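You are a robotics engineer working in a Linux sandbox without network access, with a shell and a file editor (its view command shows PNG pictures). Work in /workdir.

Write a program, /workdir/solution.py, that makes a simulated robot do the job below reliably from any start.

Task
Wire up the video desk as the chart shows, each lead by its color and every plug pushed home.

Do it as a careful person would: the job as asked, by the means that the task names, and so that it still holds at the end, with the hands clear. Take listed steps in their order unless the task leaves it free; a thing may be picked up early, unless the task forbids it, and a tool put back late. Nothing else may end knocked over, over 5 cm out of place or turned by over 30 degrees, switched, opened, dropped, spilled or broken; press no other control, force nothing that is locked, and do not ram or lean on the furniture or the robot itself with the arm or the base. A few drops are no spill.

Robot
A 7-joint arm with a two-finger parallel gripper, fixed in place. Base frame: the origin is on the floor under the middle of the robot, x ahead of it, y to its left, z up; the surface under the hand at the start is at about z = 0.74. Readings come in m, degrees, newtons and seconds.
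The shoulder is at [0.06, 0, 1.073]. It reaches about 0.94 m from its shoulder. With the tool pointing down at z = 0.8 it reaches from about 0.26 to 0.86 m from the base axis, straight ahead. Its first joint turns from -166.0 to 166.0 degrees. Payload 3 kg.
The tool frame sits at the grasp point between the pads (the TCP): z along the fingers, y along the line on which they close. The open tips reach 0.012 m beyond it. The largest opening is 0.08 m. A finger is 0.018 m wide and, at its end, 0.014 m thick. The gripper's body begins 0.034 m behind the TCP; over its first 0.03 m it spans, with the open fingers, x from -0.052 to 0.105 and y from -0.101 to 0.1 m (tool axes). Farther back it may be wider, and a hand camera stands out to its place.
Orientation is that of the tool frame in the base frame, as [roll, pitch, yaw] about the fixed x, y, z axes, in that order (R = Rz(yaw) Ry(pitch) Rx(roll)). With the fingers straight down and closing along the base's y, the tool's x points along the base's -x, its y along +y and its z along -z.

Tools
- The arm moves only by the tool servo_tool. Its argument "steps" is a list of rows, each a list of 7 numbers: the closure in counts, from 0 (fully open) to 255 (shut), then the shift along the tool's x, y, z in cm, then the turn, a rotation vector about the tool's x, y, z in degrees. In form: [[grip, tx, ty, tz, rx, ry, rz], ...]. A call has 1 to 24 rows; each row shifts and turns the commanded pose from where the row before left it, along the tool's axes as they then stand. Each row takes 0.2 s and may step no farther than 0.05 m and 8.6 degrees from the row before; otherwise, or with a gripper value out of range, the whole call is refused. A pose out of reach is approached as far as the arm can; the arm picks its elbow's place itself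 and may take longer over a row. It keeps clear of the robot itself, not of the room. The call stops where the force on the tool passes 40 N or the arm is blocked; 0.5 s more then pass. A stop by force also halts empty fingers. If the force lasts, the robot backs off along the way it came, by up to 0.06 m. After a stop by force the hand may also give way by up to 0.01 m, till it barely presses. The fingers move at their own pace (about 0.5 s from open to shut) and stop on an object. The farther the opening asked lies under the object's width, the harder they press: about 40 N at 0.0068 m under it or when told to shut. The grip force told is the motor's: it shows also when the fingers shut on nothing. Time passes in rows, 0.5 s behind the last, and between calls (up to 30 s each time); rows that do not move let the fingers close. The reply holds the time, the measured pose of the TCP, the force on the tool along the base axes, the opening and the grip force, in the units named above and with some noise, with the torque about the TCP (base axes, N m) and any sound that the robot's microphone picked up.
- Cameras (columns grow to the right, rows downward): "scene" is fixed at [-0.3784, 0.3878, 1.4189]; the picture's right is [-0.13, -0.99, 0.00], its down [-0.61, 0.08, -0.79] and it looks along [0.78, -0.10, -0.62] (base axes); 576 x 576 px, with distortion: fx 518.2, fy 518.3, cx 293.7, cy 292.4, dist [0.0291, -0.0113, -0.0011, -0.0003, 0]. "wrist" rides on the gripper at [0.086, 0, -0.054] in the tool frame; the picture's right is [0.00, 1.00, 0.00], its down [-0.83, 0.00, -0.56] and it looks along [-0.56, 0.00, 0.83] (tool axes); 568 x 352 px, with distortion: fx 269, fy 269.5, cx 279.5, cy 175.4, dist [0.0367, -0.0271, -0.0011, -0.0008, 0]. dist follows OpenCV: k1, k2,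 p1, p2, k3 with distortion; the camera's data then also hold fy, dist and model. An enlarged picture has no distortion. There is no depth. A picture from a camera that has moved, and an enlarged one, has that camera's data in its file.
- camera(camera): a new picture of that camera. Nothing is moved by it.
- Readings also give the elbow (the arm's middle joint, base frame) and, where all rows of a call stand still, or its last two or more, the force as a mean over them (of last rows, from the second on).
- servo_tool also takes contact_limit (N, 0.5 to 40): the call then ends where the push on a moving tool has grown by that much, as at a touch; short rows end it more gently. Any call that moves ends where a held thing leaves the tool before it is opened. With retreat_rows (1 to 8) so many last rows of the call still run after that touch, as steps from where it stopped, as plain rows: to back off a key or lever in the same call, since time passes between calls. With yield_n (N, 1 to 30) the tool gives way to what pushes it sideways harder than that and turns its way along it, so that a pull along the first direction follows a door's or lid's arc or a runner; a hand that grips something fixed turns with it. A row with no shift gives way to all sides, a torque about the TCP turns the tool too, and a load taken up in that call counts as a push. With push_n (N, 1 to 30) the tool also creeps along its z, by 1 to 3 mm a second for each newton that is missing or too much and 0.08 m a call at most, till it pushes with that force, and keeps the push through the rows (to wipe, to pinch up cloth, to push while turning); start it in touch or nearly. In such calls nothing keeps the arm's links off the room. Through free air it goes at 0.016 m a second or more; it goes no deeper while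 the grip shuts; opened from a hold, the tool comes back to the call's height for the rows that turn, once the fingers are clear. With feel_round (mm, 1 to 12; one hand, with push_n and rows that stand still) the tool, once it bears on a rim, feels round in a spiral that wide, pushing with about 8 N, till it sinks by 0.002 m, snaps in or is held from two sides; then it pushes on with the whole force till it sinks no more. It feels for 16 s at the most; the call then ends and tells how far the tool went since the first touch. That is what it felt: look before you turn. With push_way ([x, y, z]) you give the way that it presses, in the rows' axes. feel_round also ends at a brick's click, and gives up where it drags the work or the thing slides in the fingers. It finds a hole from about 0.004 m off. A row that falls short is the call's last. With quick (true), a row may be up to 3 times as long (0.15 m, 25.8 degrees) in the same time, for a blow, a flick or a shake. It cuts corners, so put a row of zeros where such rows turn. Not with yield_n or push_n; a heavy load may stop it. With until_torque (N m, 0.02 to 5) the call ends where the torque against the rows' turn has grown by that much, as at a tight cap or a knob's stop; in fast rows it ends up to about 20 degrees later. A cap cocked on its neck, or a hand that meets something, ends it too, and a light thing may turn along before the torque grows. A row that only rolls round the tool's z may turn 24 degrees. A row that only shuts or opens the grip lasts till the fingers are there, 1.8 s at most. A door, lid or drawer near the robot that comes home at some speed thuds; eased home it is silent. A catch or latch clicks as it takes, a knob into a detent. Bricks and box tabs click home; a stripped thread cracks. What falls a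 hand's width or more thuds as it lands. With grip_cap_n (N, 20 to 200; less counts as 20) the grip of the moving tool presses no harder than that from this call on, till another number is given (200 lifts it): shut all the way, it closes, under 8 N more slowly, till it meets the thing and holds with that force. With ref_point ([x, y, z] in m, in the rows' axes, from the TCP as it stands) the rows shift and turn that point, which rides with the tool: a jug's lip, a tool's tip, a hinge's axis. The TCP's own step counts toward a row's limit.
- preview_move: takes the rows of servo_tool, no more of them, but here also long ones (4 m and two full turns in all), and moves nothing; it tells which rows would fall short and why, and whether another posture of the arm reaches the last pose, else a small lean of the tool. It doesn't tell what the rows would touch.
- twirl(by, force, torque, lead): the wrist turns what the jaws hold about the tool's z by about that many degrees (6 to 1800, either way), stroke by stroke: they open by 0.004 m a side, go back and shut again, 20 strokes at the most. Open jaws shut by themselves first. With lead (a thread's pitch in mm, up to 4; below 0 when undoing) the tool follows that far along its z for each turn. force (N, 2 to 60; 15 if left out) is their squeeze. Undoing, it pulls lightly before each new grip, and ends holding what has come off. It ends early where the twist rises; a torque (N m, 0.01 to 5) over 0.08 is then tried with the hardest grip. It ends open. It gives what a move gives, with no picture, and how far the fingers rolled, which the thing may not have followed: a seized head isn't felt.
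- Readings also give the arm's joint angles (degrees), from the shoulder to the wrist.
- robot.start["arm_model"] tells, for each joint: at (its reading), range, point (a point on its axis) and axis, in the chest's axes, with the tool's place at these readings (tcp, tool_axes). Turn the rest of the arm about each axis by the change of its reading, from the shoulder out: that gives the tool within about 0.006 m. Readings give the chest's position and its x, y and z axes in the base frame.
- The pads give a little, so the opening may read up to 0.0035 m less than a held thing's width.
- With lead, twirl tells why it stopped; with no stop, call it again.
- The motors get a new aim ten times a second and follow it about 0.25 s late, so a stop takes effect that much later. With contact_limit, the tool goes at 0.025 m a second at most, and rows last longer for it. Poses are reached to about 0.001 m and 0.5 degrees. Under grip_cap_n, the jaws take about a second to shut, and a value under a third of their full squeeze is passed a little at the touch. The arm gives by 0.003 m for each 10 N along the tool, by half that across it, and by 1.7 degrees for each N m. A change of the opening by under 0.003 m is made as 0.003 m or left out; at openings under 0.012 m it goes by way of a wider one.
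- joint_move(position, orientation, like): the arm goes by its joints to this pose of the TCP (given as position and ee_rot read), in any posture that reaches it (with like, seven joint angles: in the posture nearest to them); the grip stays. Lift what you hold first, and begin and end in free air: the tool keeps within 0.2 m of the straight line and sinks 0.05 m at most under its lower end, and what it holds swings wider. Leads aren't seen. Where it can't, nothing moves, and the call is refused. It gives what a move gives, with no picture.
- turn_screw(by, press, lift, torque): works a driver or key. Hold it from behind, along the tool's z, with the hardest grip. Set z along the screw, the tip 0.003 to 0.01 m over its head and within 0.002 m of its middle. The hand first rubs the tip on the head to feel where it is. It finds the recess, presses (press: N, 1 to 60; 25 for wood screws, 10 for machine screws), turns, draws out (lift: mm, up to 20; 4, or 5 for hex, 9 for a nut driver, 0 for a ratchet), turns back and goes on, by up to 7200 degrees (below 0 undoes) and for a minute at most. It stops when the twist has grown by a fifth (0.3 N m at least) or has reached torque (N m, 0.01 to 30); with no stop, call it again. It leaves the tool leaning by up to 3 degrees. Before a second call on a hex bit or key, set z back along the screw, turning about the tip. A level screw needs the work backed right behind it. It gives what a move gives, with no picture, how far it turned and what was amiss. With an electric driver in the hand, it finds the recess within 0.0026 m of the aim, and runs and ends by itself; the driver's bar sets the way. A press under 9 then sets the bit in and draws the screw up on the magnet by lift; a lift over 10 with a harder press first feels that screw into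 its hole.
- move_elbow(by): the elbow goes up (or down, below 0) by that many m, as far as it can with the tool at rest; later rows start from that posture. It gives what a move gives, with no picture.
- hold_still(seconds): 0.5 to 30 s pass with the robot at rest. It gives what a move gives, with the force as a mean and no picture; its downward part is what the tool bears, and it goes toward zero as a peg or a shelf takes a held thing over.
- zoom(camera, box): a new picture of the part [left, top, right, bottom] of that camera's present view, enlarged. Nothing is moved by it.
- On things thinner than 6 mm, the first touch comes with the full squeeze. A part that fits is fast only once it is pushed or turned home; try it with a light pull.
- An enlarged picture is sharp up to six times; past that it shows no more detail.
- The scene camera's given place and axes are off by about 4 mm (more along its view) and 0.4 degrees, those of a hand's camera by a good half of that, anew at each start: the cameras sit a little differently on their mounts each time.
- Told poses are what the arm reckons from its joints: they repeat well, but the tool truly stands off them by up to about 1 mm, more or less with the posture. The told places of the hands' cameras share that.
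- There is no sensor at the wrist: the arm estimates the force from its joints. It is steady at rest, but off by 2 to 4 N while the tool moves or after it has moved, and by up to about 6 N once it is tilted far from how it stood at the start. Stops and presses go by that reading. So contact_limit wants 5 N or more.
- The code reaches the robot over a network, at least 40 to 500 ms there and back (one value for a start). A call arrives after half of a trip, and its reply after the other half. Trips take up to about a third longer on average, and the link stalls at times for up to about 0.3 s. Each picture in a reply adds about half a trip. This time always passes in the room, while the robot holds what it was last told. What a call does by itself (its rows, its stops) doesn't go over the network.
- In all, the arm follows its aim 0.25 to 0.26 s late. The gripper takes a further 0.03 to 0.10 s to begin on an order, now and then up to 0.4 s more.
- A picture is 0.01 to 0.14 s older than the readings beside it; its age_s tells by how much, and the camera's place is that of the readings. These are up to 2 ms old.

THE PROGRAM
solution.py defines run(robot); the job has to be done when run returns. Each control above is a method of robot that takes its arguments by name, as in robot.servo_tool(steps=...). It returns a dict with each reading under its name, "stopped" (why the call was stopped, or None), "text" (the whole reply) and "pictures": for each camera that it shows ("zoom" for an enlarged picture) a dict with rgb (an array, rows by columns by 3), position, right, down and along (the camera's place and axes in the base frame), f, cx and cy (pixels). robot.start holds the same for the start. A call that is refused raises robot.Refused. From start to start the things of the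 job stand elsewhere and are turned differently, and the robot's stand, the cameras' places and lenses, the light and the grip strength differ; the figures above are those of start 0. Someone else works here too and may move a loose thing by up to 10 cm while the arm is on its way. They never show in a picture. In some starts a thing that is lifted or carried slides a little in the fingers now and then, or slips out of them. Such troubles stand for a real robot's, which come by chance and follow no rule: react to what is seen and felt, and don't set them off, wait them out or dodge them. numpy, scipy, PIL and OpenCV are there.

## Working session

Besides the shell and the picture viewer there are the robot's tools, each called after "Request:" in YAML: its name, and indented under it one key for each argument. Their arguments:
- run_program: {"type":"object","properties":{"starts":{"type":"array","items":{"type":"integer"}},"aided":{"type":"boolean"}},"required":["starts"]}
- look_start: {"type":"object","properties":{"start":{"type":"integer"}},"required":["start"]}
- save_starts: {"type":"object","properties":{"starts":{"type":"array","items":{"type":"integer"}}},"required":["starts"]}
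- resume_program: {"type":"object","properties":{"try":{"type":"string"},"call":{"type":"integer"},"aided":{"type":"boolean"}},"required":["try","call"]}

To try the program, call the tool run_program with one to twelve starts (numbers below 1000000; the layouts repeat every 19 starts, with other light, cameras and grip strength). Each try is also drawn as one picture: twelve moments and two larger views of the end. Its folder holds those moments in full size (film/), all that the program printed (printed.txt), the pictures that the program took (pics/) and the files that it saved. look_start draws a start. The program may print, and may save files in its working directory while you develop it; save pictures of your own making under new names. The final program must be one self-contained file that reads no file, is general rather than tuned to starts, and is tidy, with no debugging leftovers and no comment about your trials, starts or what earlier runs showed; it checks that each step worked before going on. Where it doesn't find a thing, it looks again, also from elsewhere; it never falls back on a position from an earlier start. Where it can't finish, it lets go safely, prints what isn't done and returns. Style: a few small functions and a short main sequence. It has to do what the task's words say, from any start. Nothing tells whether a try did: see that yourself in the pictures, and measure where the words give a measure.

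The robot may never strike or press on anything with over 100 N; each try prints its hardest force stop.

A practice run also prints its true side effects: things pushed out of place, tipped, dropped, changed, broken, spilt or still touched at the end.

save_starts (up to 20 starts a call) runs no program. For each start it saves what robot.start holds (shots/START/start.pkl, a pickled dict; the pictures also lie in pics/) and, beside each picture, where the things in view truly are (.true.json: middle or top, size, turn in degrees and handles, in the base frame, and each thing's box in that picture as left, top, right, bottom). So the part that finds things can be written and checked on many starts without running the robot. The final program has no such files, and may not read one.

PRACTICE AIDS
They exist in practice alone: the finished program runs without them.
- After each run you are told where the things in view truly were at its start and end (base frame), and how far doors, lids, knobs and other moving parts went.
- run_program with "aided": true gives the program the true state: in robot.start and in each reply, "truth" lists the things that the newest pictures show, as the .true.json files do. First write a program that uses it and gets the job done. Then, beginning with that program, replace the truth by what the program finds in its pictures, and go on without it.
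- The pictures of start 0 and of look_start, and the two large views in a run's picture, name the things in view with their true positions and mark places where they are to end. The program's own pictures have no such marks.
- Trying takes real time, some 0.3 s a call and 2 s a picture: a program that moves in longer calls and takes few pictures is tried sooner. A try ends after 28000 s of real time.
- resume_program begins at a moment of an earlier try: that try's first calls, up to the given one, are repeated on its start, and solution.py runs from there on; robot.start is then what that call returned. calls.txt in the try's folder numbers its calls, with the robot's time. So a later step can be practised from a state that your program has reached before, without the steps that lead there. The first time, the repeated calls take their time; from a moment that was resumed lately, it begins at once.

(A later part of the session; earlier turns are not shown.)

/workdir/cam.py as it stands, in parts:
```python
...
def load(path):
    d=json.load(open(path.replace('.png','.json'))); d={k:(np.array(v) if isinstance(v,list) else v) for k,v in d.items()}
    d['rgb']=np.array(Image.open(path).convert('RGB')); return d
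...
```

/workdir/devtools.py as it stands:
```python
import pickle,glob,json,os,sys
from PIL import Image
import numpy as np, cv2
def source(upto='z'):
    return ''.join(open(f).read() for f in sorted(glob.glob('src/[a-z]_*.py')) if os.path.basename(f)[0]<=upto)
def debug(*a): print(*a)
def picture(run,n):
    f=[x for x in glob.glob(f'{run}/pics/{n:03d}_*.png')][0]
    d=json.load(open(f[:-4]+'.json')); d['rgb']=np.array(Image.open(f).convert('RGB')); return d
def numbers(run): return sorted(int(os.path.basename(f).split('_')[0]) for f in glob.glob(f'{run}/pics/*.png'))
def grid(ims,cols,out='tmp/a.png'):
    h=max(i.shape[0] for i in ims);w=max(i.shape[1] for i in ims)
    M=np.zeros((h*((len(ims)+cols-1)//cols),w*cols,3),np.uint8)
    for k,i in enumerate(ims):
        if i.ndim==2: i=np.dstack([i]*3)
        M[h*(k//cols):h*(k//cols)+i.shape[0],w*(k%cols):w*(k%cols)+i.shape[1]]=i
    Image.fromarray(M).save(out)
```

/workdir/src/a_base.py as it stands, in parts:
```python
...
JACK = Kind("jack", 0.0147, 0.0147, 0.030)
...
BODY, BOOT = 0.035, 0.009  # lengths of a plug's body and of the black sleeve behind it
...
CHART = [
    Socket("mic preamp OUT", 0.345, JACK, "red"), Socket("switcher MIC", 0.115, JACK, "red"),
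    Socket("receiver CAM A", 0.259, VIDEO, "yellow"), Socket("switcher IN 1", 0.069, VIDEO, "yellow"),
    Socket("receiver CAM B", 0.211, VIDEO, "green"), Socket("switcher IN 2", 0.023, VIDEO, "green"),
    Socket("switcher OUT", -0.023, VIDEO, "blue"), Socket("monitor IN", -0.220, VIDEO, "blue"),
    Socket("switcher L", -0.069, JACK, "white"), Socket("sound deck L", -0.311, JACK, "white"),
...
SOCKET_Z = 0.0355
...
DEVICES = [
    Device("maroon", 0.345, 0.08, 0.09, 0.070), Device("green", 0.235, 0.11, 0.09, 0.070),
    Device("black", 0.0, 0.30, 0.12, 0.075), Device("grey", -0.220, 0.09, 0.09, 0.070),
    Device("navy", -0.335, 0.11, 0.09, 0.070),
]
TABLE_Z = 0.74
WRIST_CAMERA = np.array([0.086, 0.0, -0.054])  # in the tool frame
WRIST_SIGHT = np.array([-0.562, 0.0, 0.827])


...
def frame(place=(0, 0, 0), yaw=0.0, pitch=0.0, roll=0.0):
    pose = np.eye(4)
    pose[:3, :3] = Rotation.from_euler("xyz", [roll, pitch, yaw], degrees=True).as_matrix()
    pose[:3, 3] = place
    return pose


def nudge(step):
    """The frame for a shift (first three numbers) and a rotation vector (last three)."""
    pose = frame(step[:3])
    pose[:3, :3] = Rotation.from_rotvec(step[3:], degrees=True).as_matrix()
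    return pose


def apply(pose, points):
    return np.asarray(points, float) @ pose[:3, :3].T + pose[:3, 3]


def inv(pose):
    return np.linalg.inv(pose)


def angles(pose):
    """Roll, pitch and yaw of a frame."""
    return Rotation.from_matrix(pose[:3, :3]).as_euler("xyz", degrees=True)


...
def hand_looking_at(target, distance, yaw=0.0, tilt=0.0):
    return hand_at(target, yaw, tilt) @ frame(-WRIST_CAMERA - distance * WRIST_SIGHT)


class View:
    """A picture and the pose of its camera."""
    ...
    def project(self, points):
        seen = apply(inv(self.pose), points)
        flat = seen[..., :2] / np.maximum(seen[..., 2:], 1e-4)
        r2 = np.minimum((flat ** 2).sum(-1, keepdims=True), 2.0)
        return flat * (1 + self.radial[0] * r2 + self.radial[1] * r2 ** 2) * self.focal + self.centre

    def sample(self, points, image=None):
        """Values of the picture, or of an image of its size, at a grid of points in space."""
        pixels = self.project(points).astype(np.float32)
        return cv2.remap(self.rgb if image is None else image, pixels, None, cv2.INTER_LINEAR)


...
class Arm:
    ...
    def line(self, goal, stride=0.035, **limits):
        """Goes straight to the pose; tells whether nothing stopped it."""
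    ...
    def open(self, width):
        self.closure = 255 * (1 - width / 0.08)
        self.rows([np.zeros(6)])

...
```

View /workdir/tmp/a.png

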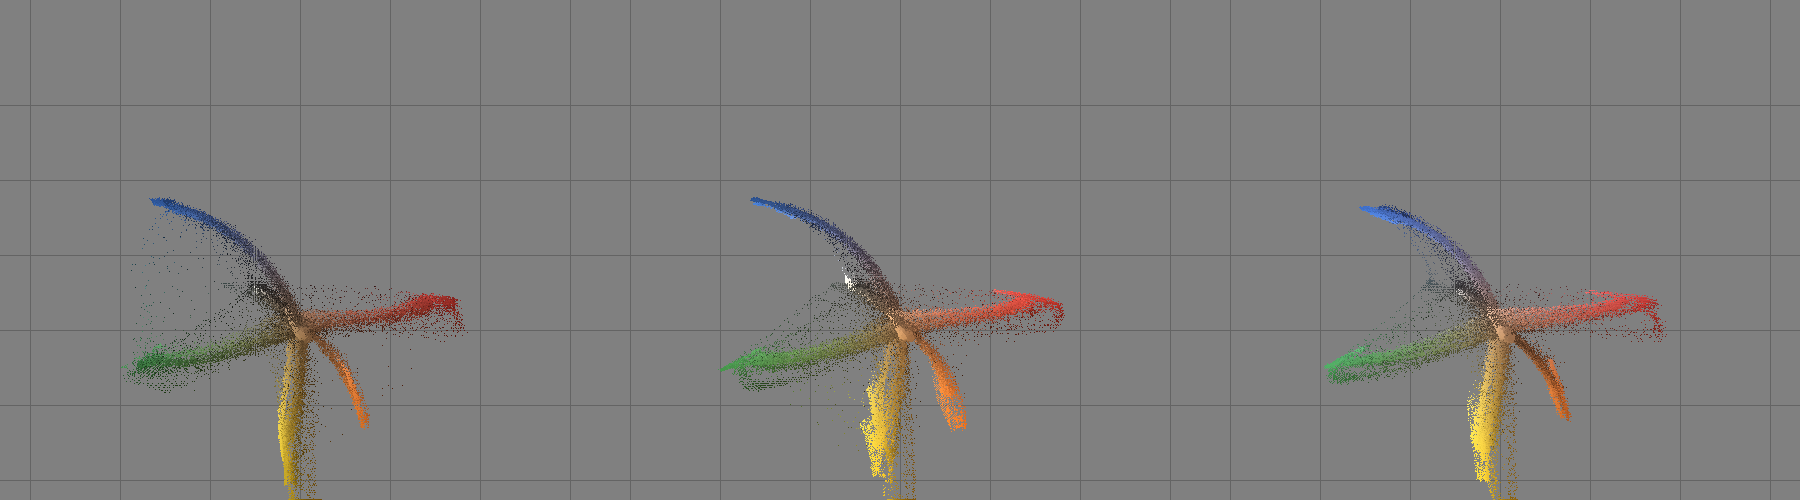

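```bash
cd /workdir; cat > src/c_plugs.py <<'EOF'
# ---------------------------------------------------------------- finding the plugs

# For each colour, the range of its hue and the strength from which it counts, seen from the wood's tint.
HUES = {"red": (-8, 38, 0.35), "orange": (-77, -28, 0.22), "yellow": (-125, -79, 0.27),
        "green": (-185, -145, 0.40), "blue": (108, 152, 0.62)}
WHITE = -0.245 + 0.27j
KINDS = {socket.colour: socket.kind for socket in CHART}
MAP_STEP = 0.001  # size of a pixel in a map of the table


def ramp(value, low, high):
    return np.clip((value - low) / (high - low), 0, 1)


def tints(rgb):
    """Each pixel's red and blue over its green, on a log scale, as a complex number."""
    level = np.log(cv2.GaussianBlur(rgb, (0, 0), 0.8).astype(np.float32) + 10)
    return level[..., 0] - level[..., 1] + 1j * (level[..., 2] - level[..., 1])


class Palette:
    """Tells the colours apart, by their difference from the table's under the present light."""

    def __init__(self, view):
        table = view.sample(table_grid((-0.25, -0.03), (-0.25, 0.25)))
        tint = tints(table)[table.min(-1) > 0]
        self.wood = np.median(tint.real) + 1j * np.median(tint.imag)

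    def mask(self, rgb, colour):
        """How surely each pixel is of that colour, "black", or "other" than the table."""
        tint, light = tints(rgb) - self.wood, rgb.mean(-1) / np.median(rgb.mean(-1))
        if colour == "other":
            sure = ramp(abs(tint), 0.14, 0.22)
        elif colour == "black":
            sure = ramp(light, 0.75, 0.5) * ramp(abs(tint - WHITE), 0.3, 0.2)
        elif colour == "white":
            sure = ramp(light, 0.75, 1.05) * ramp(abs(tint - WHITE), 0.27, 0.15)
        else:
            low, high, strength = HUES[colour]
            off = abs(np.angle(tint * np.exp(-0.5j * np.radians(low + high)), deg=True)) - (high - low) / 2
            sure = ramp(abs(tint), 0.7 * strength, 1.3 * strength) * ramp(off, 3, -3)
        return sure.astype(np.float32)


def table_grid(xs, ys, z=0.0075):
    x, y = np.meshgrid(np.arange(*xs, MAP_STEP), np.arange(*ys, MAP_STEP))
    return np.dstack([x, y, z + 0 * x])


def body_shape(kind):
    """Points that span a plug's body."""
    if kind is JACK:
        rings = ((-BODY / 2, 0.0063), (0.0004 - BODY / 2, 0.0071), (0.0012 - BODY / 2, 0.0074), (BODY / 2, 0.0073))
        return np.array([(x, radius * np.cos(turn), radius * np.sin(turn))
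                         for x, radius in rings for turn in np.linspace(0, 2 * np.pi, 24, endpoint=False)])
    ways = np.array([way for way in product((-2, -1, 0, 1, 2), repeat=3) if max(map(abs, way)) == 2], float)
    corners = np.array(list(product((-1, 1), repeat=3))) * (np.array([BODY, kind.width, kind.height]) / 2 - 0.0023)
    ways *= 0.0023 / np.linalg.norm(ways, axis=1, keepdims=True)
    return np.vstack([corner + ways[(ways * corner >= 0).all(1)] for corner in corners])


def box_corners(xs, ys, zs):
    return np.array(list(product(xs, ys, zs)), float)


def seated(socket):
    """The frame of a plug that is home in the socket."""
    return frame([-BODY / 2, socket.y, SOCKET_Z])


def covered(view, solids):
    """The pixels that lie within any of these convex solids."""
    image = np.zeros(view.rgb.shape[:2], np.uint8)
    for points in solids:
        cv2.fillConvexPoly(image, cv2.convexHull(np.clip(view.project(points), -9999, 9999).astype(np.int32)), 1)
    return image


class Map:
    """A stretch of the table as seen from above."""

    def __init__(self, view, palette, xs, ys, done):
        self.grid = table_grid(xs, ys)
        hidden = [box_corners((-0.002, 0.1), (d.y - d.width / 2 - 0.002, d.y + d.width / 2 + 0.002), (0, d.height))
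                  for d in DEVICES]
        hidden += [apply(seated(socket), 1.2 * body_shape(socket.kind)) for socket in done]
        hidden += [apply(view.pose @ inv(CAMERA_POSE), box_corners((-0.011, 0.011), (side * 0.037, side * 0.075),
                                                                  (-0.03, 0.015))) for side in (-1, 1)]
        shown = 1 - covered(view, hidden).astype(np.float32)
        self.known = view.sample(self.grid, shown)
        self.layers = {name: view.sample(self.grid, palette.mask(view.rgb, name) * shown)
                       for name in (*KINDS, "black", "other")}

    def at(self, layer, points):
        pixels = ((np.asarray(points)[..., :2] - self.grid[0, 0, :2]) / MAP_STEP).astype(np.float32)
        return cv2.remap(layer, pixels.reshape(1, -1, 2), None, cv2.INTER_LINEAR).reshape(pixels.shape[:-1])

    def plugs(self, colour):
        """Frames of the loose plugs of that colour, the clearest first."""
        kind, own = KINDS[colour], self.layers[colour]
        bulk = cv2.GaussianBlur(own, (0, 0), 0.006 / MAP_STEP)
        found = []
        for _ in range(4):
            spot = np.unravel_index(bulk.argmax(), bulk.shape)
            if bulk[spot] < 0.42:
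                break
            poses = [frame(self.grid[spot], yaw) @ frame([dx, dy, 0]) for yaw in range(0, 360, 8)
                     for dx in np.arange(-0.012, 0.013, 0.003) for dy in (-0.002, 0, 0.002)]
            filled, score = self.plug_likeness(np.array(poses), colour)
            best = score.argmax()
            if filled[best] > 0.6:
                found.append((score[best], poses[best]))
            local = apply(inv(poses[best]), self.grid)
            bulk[(abs(local[..., 0]) < BODY / 2 + 0.008) & (abs(local[..., 1]) < kind.width / 2 + 0.004)] = 0
        return [pose for _, pose in sorted(found, key=lambda item: -item[0])[:2]]

    def plug_likeness(self, poses, colour):
        """For each pose, how well the colour fills a body there, and how like a plug the place is in all."""
        kind, half = KINDS[colour], BODY / 2

        def share(name, xs, ys):
            patch = np.array(list(product(np.linspace(*xs, 7), np.linspace(*ys, 4))))
            spots = patch @ poses[:, :2, :2].transpose(0, 2, 1) + poses[:, None, :2, 3]
            return np.concatenate([self.at(self.layers[name], part).mean(1) for part in np.array_split(spots, 4)])

        side = kind.width / 2
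        filled = share(colour, (0.002 - half, half - 0.002), (0.002 - side, side - 0.002))
        beside = sum(share(colour, (-half, half), (way * (side + 0.002), way * (side + 0.006))) for way in (-1, 1))
        sleeve = share("black", (-half - 0.008, -half - 0.002), (-0.0015, 0.0015))
        cord = share(colour, (-half - 0.020, -half - 0.011), (-0.002, 0.002))
        ahead = share(colour, (half + 0.003, half + 0.018), (-0.002, 0.002))
        nose = share("black", (half + 0.002, half + kind.nose), (-0.002, 0.002) if kind is JACK else (-0.006, 0.006))
        return filled, filled - 0.5 * beside + 0.2 * sleeve + 0.3 * cord - 0.3 * ahead + 0.1 * nose


def outline(view, pose, shape, count=70):
    """Points of the shape along its outline in the view, and the outward ways there in pixels."""
    pixels = view.project(apply(pose, shape))
    hull = cv2.convexHull(pixels.astype(np.float32), returnPoints=False)[:, 0]
    hull = np.append(hull, hull[0])
    sides = np.diff(pixels[hull], axis=0)
    lengths = np.linalg.norm(sides, axis=1) + 1e-9
    ends = np.cumsum(lengths)
    along = (np.arange(count) + 0.5) / count * ends[-1]
    side = np.searchsorted(ends, along)
    rest = ((ends[side] - along) / lengths[side])[:, None]
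    points = rest * shape[hull[side]] + (1 - rest) * shape[hull[side + 1]]
    return points, (sides / lengths[:, None])[side, ::-1] * [1, -1]


def find_edges(view, mask, pose, kind, reach):
    """Looks across a plug body's expected outline for the end of its colour.

    Gives the outline's points, the outward ways, the pixels found, how clear each is, and pixels per metre.
    """
    points, ways = outline(view, pose, body_shape(kind))
    pixels = view.project(apply(pose, points))
    tail = box_corners((-BODY / 2, -BODY / 2 - BOOT - 0.004), (-0.004, 0.004), (-0.004, 0.004))
    free = cv2.remap(1 - covered(view, [apply(pose, tail)]), pixels[None].astype(np.float32), None, cv2.INTER_NEAREST)[0] > 0
    points, ways, pixels = points[free], ways[free], pixels[free]
    scale = view.focal[0] / apply(inv(view.pose), pose[:3, 3])[2]
    depth = max(3, int(2 * 0.0006 * scale))
    offsets = np.arange(-int(2 * reach * scale) - depth, int(2 * reach * scale) + depth + 1) / 2
    across = (pixels[:, None] + offsets[:, None] * ways[:, None]).astype(np.float32)
    kernel = np.sign(np.arange(depth, -depth - 1, -1, dtype=np.float32))[None] / depth
    drop = cv2.filter2D(cv2.remap(mask, across, None, cv2.INTER_LINEAR), -1, kernel)
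    shades = cv2.remap(cv2.GaussianBlur(view.rgb, (0, 0), 1).astype(np.float32), across, None, cv2.INTER_LINEAR)
    change = np.linalg.norm(cv2.filter2D(np.sqrt(shades), -1, kernel), axis=-1)
    near = cv2.dilate(drop, np.ones((1, depth + 1)))
    best = (np.maximum(near, 0) * change)[:, depth:-depth].argmax(1) + depth
    rows = np.arange(len(best))
    return points, ways, across[rows, best], ramp(near[rows, best], 0.15, 0.5), scale


def fit_plug(views, palette, colour, guess, spread):
    """The plug's frame near the guess that suits the views, and the share of its outline that they bear out."""
    kind, spread = KINDS[colour], np.array(spread, float)
    masks = [palette.mask(view.rgb, colour) for view in views]
    step = np.zeros(6)
    for reach in (0.008, 0.005, 0.003, 0.002, 0.0012):
        edges = [find_edges(view, mask, guess @ nudge(step), kind, reach) for view, mask in zip(views, masks)]

        def misses(step):
            pose = guess @ nudge(step)
            return np.concatenate([((view.project(apply(pose, points)) - found) * ways).sum(1) / scale
                                   for view, (points, ways, found, _, scale) in zip(views, edges)])

        clear = np.concatenate([edge[3] for edge in edges])
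        step = least_squares(lambda step: np.append(clear * misses(step) / (reach / 4), step / spread),
                             step, x_scale=spread, loss="cauchy", max_nfev=15).x
    return guess @ nudge(step), np.mean(clear * (abs(misses(step)) < 0.0007))


EOF
python3 - <<'EOF'
import re
s=open('/workdir/src/a_base.py').read()
s=s.replace('''WRIST_CAMERA = np.array([0.086, 0.0, -0.054])  # in the tool frame
WRIST_SIGHT = np.array([-0.562, 0.0, 0.827])
''','''CAMERA_POSE = np.array([[0, -0.827, -0.562, 0.086], [1, 0, 0, 0],  # the wrist camera in the tool frame
                        [0, -0.562, 0.827, -0.054], [0, 0, 0, 1]])
''').replace("frame(-WRIST_CAMERA - distance * WRIST_SIGHT)","frame(-apply(CAMERA_POSE, [0, 0, distance]))")
open('/workdir/src/a_base.py','w').write(s)
EOF
python3 - <<'EOF'
from devtools import *
import time
exec(source('c'))
ims=[]
for run in sorted(glob.glob('runs/007*')):
    desk,mount=pickle.load(open(run+'/cal.pkl','rb'))
    log=pickle.load(open(run+'/log.pkl','rb'))
    V=[View(picture(run,n),inv(desk),mount) for n in numbers(run)[-3:]]
    pal=Palette(V[1])
    truth=[(t['name'],apply(inv(desk),t['centre']),t['yaw']+90-angles(desk)[2]) for e in log if e[0]=='zoom' for t in e[2]['truth'] if 'plug' in t['name']]
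    for v,y in zip(V,(-0.3,0,0.3)):
        t0=time.time()
        m=Map(v,pal,(-0.34,0.01),(y-0.22,y+0.22),[]); im=v.rgb.copy()
        for c in KINDS:
            for p in m.plugs(c):
                q,s=fit_plug([v],pal,c,p,[.005,.005,.0003,1,1,10])
                cen=apply(q,[(KINDS[c].nose-BOOT)/2,0,0]); tt=min(truth,key=lambda t:np.linalg.norm(t[1]-cen))
                print(c,np.round((cen-tt[1])*1000,1),round(angles(q)[2]-tt[2],1),round(s,2),end=' | ')
                pts,_=outline(v,q,body_shape(KINDS[c])); cv2.polylines(im,[v.project(apply(q,pts)).round().astype(np.int32)],True,(255,0,255))
                cv2.line(im,*[tuple(int(a) for a in v.project(apply(q,[x,0,0]))) for x in (0,0.03)],(0,255,255))
        print(round(time.time()-t0,1)); ims.append(im[::-1,::-1])
    ims[-1]=(m.layers['other'].T[::-1,::-1]*255).astype(np.uint8)
grid(ims,3)
EOF
```

```text
white [0.1 0.8 1.4] 0.1 0.83 | white [0.2 0.6 1.3] -0.3 1.0 | orange [ -80.  -119.     1.3] -16.5 0.97 | orange [-71.6 -54.2   1.3] -16.4 0.92 | 0.5
yellow [-0.1  1.   1.2] 4.1 0.9 | yellow [0.  1.1 1.2] 4.7 0.89 | green [1.6 0.8 0.3] 0.1 0.98 | green [1.  0.4 1.2] -1.5 0.92 | blue [0.4 1.1 1.3] 0.2 0.88 | blue [1.  2.  1.3] -2.8 0.94 | white [0.3 0.9 1.2] -0.5 0.97 | 0.7
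red [0.1 0.3 0.6] 0.3 1.0 | red [0.3 0.4 0. ] -1.0 1.0 | yellow [-0.8  0.8  1.2] 0.5 0.84 | yellow [-0.6  1.3  1.3] 0.4 0.92 | blue [0.3 1.  1.2] -177.4 0.84 | 0.7
white [-0.2 -1.1  1. ] -0.3 0.63 | white [ 0.5 -0.9 -0.1] -1.0 0.64 | orange [  -1.1 -173.1    0.9] -18.1 0.81 | orange [ -11.5 -237.5    0.9] -17.0 0.98 | 0.6
yellow [  2.8   4.9 -10.5] -0.2 0.95 | yellow [ 2.6  4.2 -7.6] -1.4 0.94 | green [  7.    4.7 -12.1] -0.4 0.94 | green [ 0.6 -2.1  0.8] -1.5 0.89 | blue [ 1.4 -1.   0.8] -0.8 0.94 | blue [ 1.6 -1.4  0.8] -2.7 0.94 | white [ 1.1 -0.5  0. ] 0.5 0.98 | white [ 0.5 -0.7  0.9] -0.1 0.99 | 0.9
red [ 0.8 -1.  -0.6] -2.7 1.0 | red [ 0.8 -1.  -0.3] -0.6 1.0 | yellow [ 0.9 -0.5 -0.2] 0.8 0.87 | yellow [0.6 0.3 0.9] -0.4 0.87 | green [ 5.  -3.3 -5.3] -1.6 0.97 | green [ 1.5 -1.3  0.8] -4.4 0.9 | 0.7
blue [ 3.7  4.8 -8.3] -0.2 0.95 | white [ 0.7 -0.5  1.5] -0.6 1.0 | white [ 1.4 -0.5  1.4] 0.4 0.74 | orange [  23.3 -119.     1.4] 49.1 0.62 | orange [  52.6 -177.1    1.4] 47.3 0.67 | 0.8
yellow [ 0.8 -0.3  1.2] 0.3 0.85 | yellow [ 0.9 -0.3  1.1] 0.4 0.87 | green [ 3.   0.4 -6.4] 1.0 0.92 | green [ 0.1 -0.5  1.2] 0.1 0.77 | blue [1.3 0.6 1.2] -0.1 0.79 | blue [ 1.1 -0.8  1.1] -0.7 0.78 | white [ 0.9 -0.1  1.6] -0.1 0.83 | 0.8
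red [ 0.8  0.1 -0.1] 0.5 1.0 | red [1.3 0.2 0.3] 0.9 1.0 | yellow [ 1.1 -0.5  1.3] -0.5 0.95 | yellow [1.  0.  1.4] -0.9 0.98 | green [  4.8  -8.6 -10.6] -0.6 0.98 | green [ 4.5 -7.9 -9.7] -0.8 0.98 | 0.8
```

View /workdir/tmp/a.png

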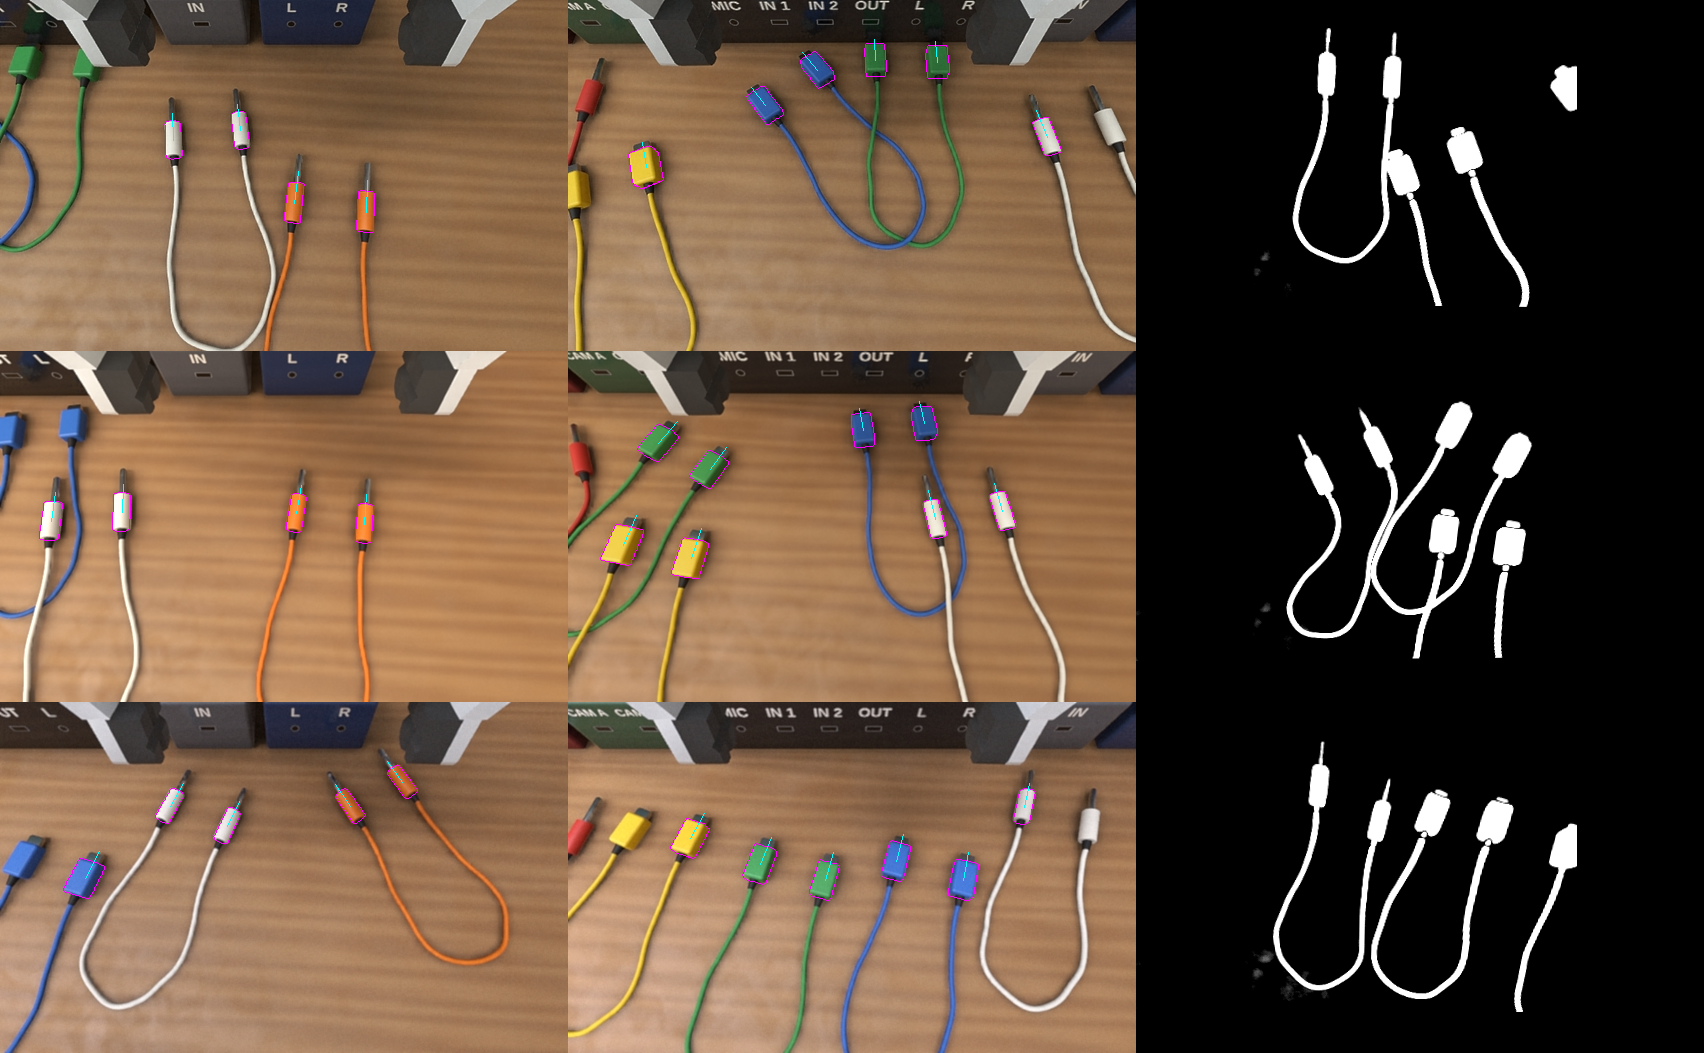

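```bash
cd /workdir && ls && ls src tmp runs && cat src/a_base.py
```

```text
cam.py
devtools.py
lib.py
mont.py
pics
runs
shots
solution.py
src
start0
tmp
runs:
002_start9
003_start9
004_start9
005_start9
006_start9
007_start14
007_start15
007_start4

src:
a_base.py
b_row.py
c_plugs.py
dev.py

tmp:
a.png
b.png
m1.py
m2.py
main1.py
row.py
row2.py
sc0.png
sc1.png
sc2.png
sc3.png
top.png
"""Wires up the video desk: finds the row of devices, then plugs in both ends of each lead.

Lengths are in metres and angles in degrees. Places are in the desk frame: its origin is on the
table under the middle of the switcher's front, x runs into the devices, y to the left, z up.
A plug's frame is in the middle of its body, with x towards its tip.
"""
from collections import namedtuple
from itertools import product

import cv2
import numpy as np
from scipy.optimize import least_squares
from scipy.spatial.transform import Rotation

Kind = namedtuple("Kind", "name width height nose")
JACK = Kind("jack", 0.0147, 0.0147, 0.030)
VIDEO = Kind("video", 0.021, 0.015, 0.009)
BODY, BOOT = 0.035, 0.009  # lengths of a plug's body and of the black sleeve behind it

Socket = namedtuple("Socket", "name y kind colour")
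CHART = [
    Socket("mic preamp OUT", 0.345, JACK, "red"), Socket("switcher MIC", 0.115, JACK, "red"),
    Socket("receiver CAM A", 0.259, VIDEO, "yellow"), Socket("switcher IN 1", 0.069, VIDEO, "yellow"),
    Socket("receiver CAM B", 0.211, VIDEO, "green"), Socket("switcher IN 2", 0.023, VIDEO, "green"),
    Socket("switcher OUT", -0.023, VIDEO, "blue"), Socket("monitor IN", -0.220, VIDEO, "blue"),
    Socket("switcher L", -0.069, JACK, "white"), Socket("sound deck L", -0.311, JACK, "white"),
    Socket("switcher R", -0.115, JACK, "orange"), Socket("sound deck R", -0.359, JACK, "orange"),
]
SOCKET_Z = 0.0355

Device = namedtuple("Device", "paint y width depth height")
DEVICES = [
    Device("maroon", 0.345, 0.08, 0.09, 0.070), Device("green", 0.235, 0.11, 0.09, 0.070),
    Device("black", 0.0, 0.30, 0.12, 0.075), Device("grey", -0.220, 0.09, 0.09, 0.070),
    Device("navy", -0.335, 0.11, 0.09, 0.070),
]
TABLE_Z = 0.74
CAMERA_POSE = np.array([[0, -0.827, -0.562, 0.086], [1, 0, 0, 0],  # the wrist camera in the tool frame
                        [0, -0.562, 0.827, -0.054], [0, 0, 0, 1]])


class Trouble(Exception):
    """A step did not work out."""


# ---------------------------------------------------------------- geometry

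def frame(place=(0, 0, 0), yaw=0.0, pitch=0.0, roll=0.0):
    pose = np.eye(4)
    pose[:3, :3] = Rotation.from_euler("xyz", [roll, pitch, yaw], degrees=True).as_matrix()
    pose[:3, 3] = place
    return pose


def nudge(step):
    """The frame for a shift (first three numbers) and a rotation vector (last three)."""
    pose = frame(step[:3])
    pose[:3, :3] = Rotation.from_rotvec(step[3:], degrees=True).as_matrix()
    return pose


def apply(pose, points):
    return np.asarray(points, float) @ pose[:3, :3].T + pose[:3, 3]


def inv(pose):
    return np.linalg.inv(pose)


def angles(pose):
    """Roll, pitch and yaw of a frame."""
    return Rotation.from_matrix(pose[:3, :3]).as_euler("xyz", degrees=True)


def hand_at(place, yaw=0.0, tilt=0.0):
    """The tool pointing down, its camera looking along yaw, its fingers tilted that way."""
    return frame(place, yaw, 180 - tilt)


def hand_looking_at(target, distance, yaw=0.0, tilt=0.0):
    return hand_at(target, yaw, tilt) @ frame(-apply(CAMERA_POSE, [0, 0, distance]))


class View:
    """A picture and the pose of its camera."""

    def __init__(self, picture, before=np.eye(4), mount=np.eye(4)):
        told = frame(picture["position"])
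        told[:3, :3] = Rotation.from_matrix(
            np.column_stack([picture[axis] for axis in ("right", "down", "along")])).as_matrix()
        self.pose = before @ told @ mount
        self.rgb = np.ascontiguousarray(picture["rgb"])
        self.focal = np.array([picture["f"], picture.get("fy", picture["f"])])
        self.centre = np.array([picture["cx"], picture["cy"]])
        self.radial = picture.get("dist", (0.0, 0.0))[:2]

    def project(self, points):
        seen = apply(inv(self.pose), points)
        flat = seen[..., :2] / np.maximum(seen[..., 2:], 1e-4)
        r2 = np.minimum((flat ** 2).sum(-1, keepdims=True), 2.0)
        return flat * (1 + self.radial[0] * r2 + self.radial[1] * r2 ** 2) * self.focal + self.centre

    def sample(self, points, image=None):
        """Values of the picture, or of an image of its size, at a grid of points in space."""
        pixels = self.project(points).astype(np.float32)
        return cv2.remap(self.rgb if image is None else image, pixels, None, cv2.INTER_LINEAR)


# ---------------------------------------------------------------- the arm

class Arm:
    """The robot, moved and read in the desk frame."""

    def __init__(self, robot):
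        self.robot, self.reading = robot, robot.start
        self.desk = frame([0, 0, TABLE_Z])  # in the base frame
        self.mount = np.eye(4)  # how the wrist camera sits off its told pose
        self.closure = 0.0

    @property
    def pose(self):
        return inv(self.desk) @ frame(self.reading["position"], *self.reading["ee_rot"][::-1])

    def rows(self, steps, **limits):
        """Runs tool steps; tells whether they all ran. Sounds are kept in self.heard."""
        self.heard = ""
        for first in range(0, len(steps), 24):
            rows = [[self.closure, *map(float, step)] for step in steps[first:first + 24]]
            self.reading = self.robot.servo_tool(steps=rows, **limits)
            self.heard += "".join(l for l in self.reading["text"].splitlines() if l.startswith("heard"))
            if self.reading["stopped"]:
                return False
        return True

    def line(self, goal, stride=0.035, **limits):
        """Goes straight to the pose; tells whether nothing stopped it."""
        now = self.pose
        shift = goal[:3, 3] - now[:3, 3]
        turn = Rotation.from_matrix(now[:3, :3].T @ goal[:3, :3]).as_rotvec(degrees=True)
        count = int(max(np.linalg.norm(shift) / stride, np.linalg.norm(turn) / 7)) + 1
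        steps = [[*(100 * shift / count) @ (now @ nudge([0, 0, 0, *turn * i / count]))[:3, :3], *turn / count]
                 for i in range(count)]
        return self.rows(steps + [np.zeros(6)], **limits)

    def go(self, goal, within=0.004, **options):
        """Goes to the pose through free air, correcting till it is that near."""
        for _ in range(3):
            if not self.line(goal, **options):
                raise Trouble("the arm was stopped: " + self.reading["stopped"])
            miss = np.linalg.norm(self.pose[:3, 3] - goal[:3, 3])
            if miss < within:
                return
        if miss > 0.004:
            raise Trouble("the arm does not get there")

    def open(self, width):
        self.closure = 255 * (1 - width / 0.08)
        self.rows([np.zeros(6)])

    def look(self, points=None):
        """A wrist picture, enlarged to the given points if there are any."""
        if points is None:
            return View(self.robot.camera(camera="wrist")["pictures"]["wrist"], inv(self.desk), self.mount)
        start = self.robot.start
        whole = View(start["pictures"]["wrist"])
        whole.pose = self.pose @ inv(frame(start["position"], *start["ee_rot"][::-1])) @ whole.pose
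        pixels, size = whole.project(points), np.array(whole.rgb.shape[1::-1])
        span = size * np.clip(np.max(np.ptp(pixels, axis=0) / size), 1 / 6, 1)
        corner = np.clip((pixels.min(0) + pixels.max(0) - span) / 2, 0, size - span)
        reply = self.robot.zoom(camera="wrist", box=[int(v) for v in (*corner, *(corner + span))])
        return View(reply["pictures"]["zoom"], inv(self.desk), self.mount)

    def look_from_scene(self):
        return View(self.robot.camera(camera="scene")["pictures"]["scene"], inv(self.desk))
```

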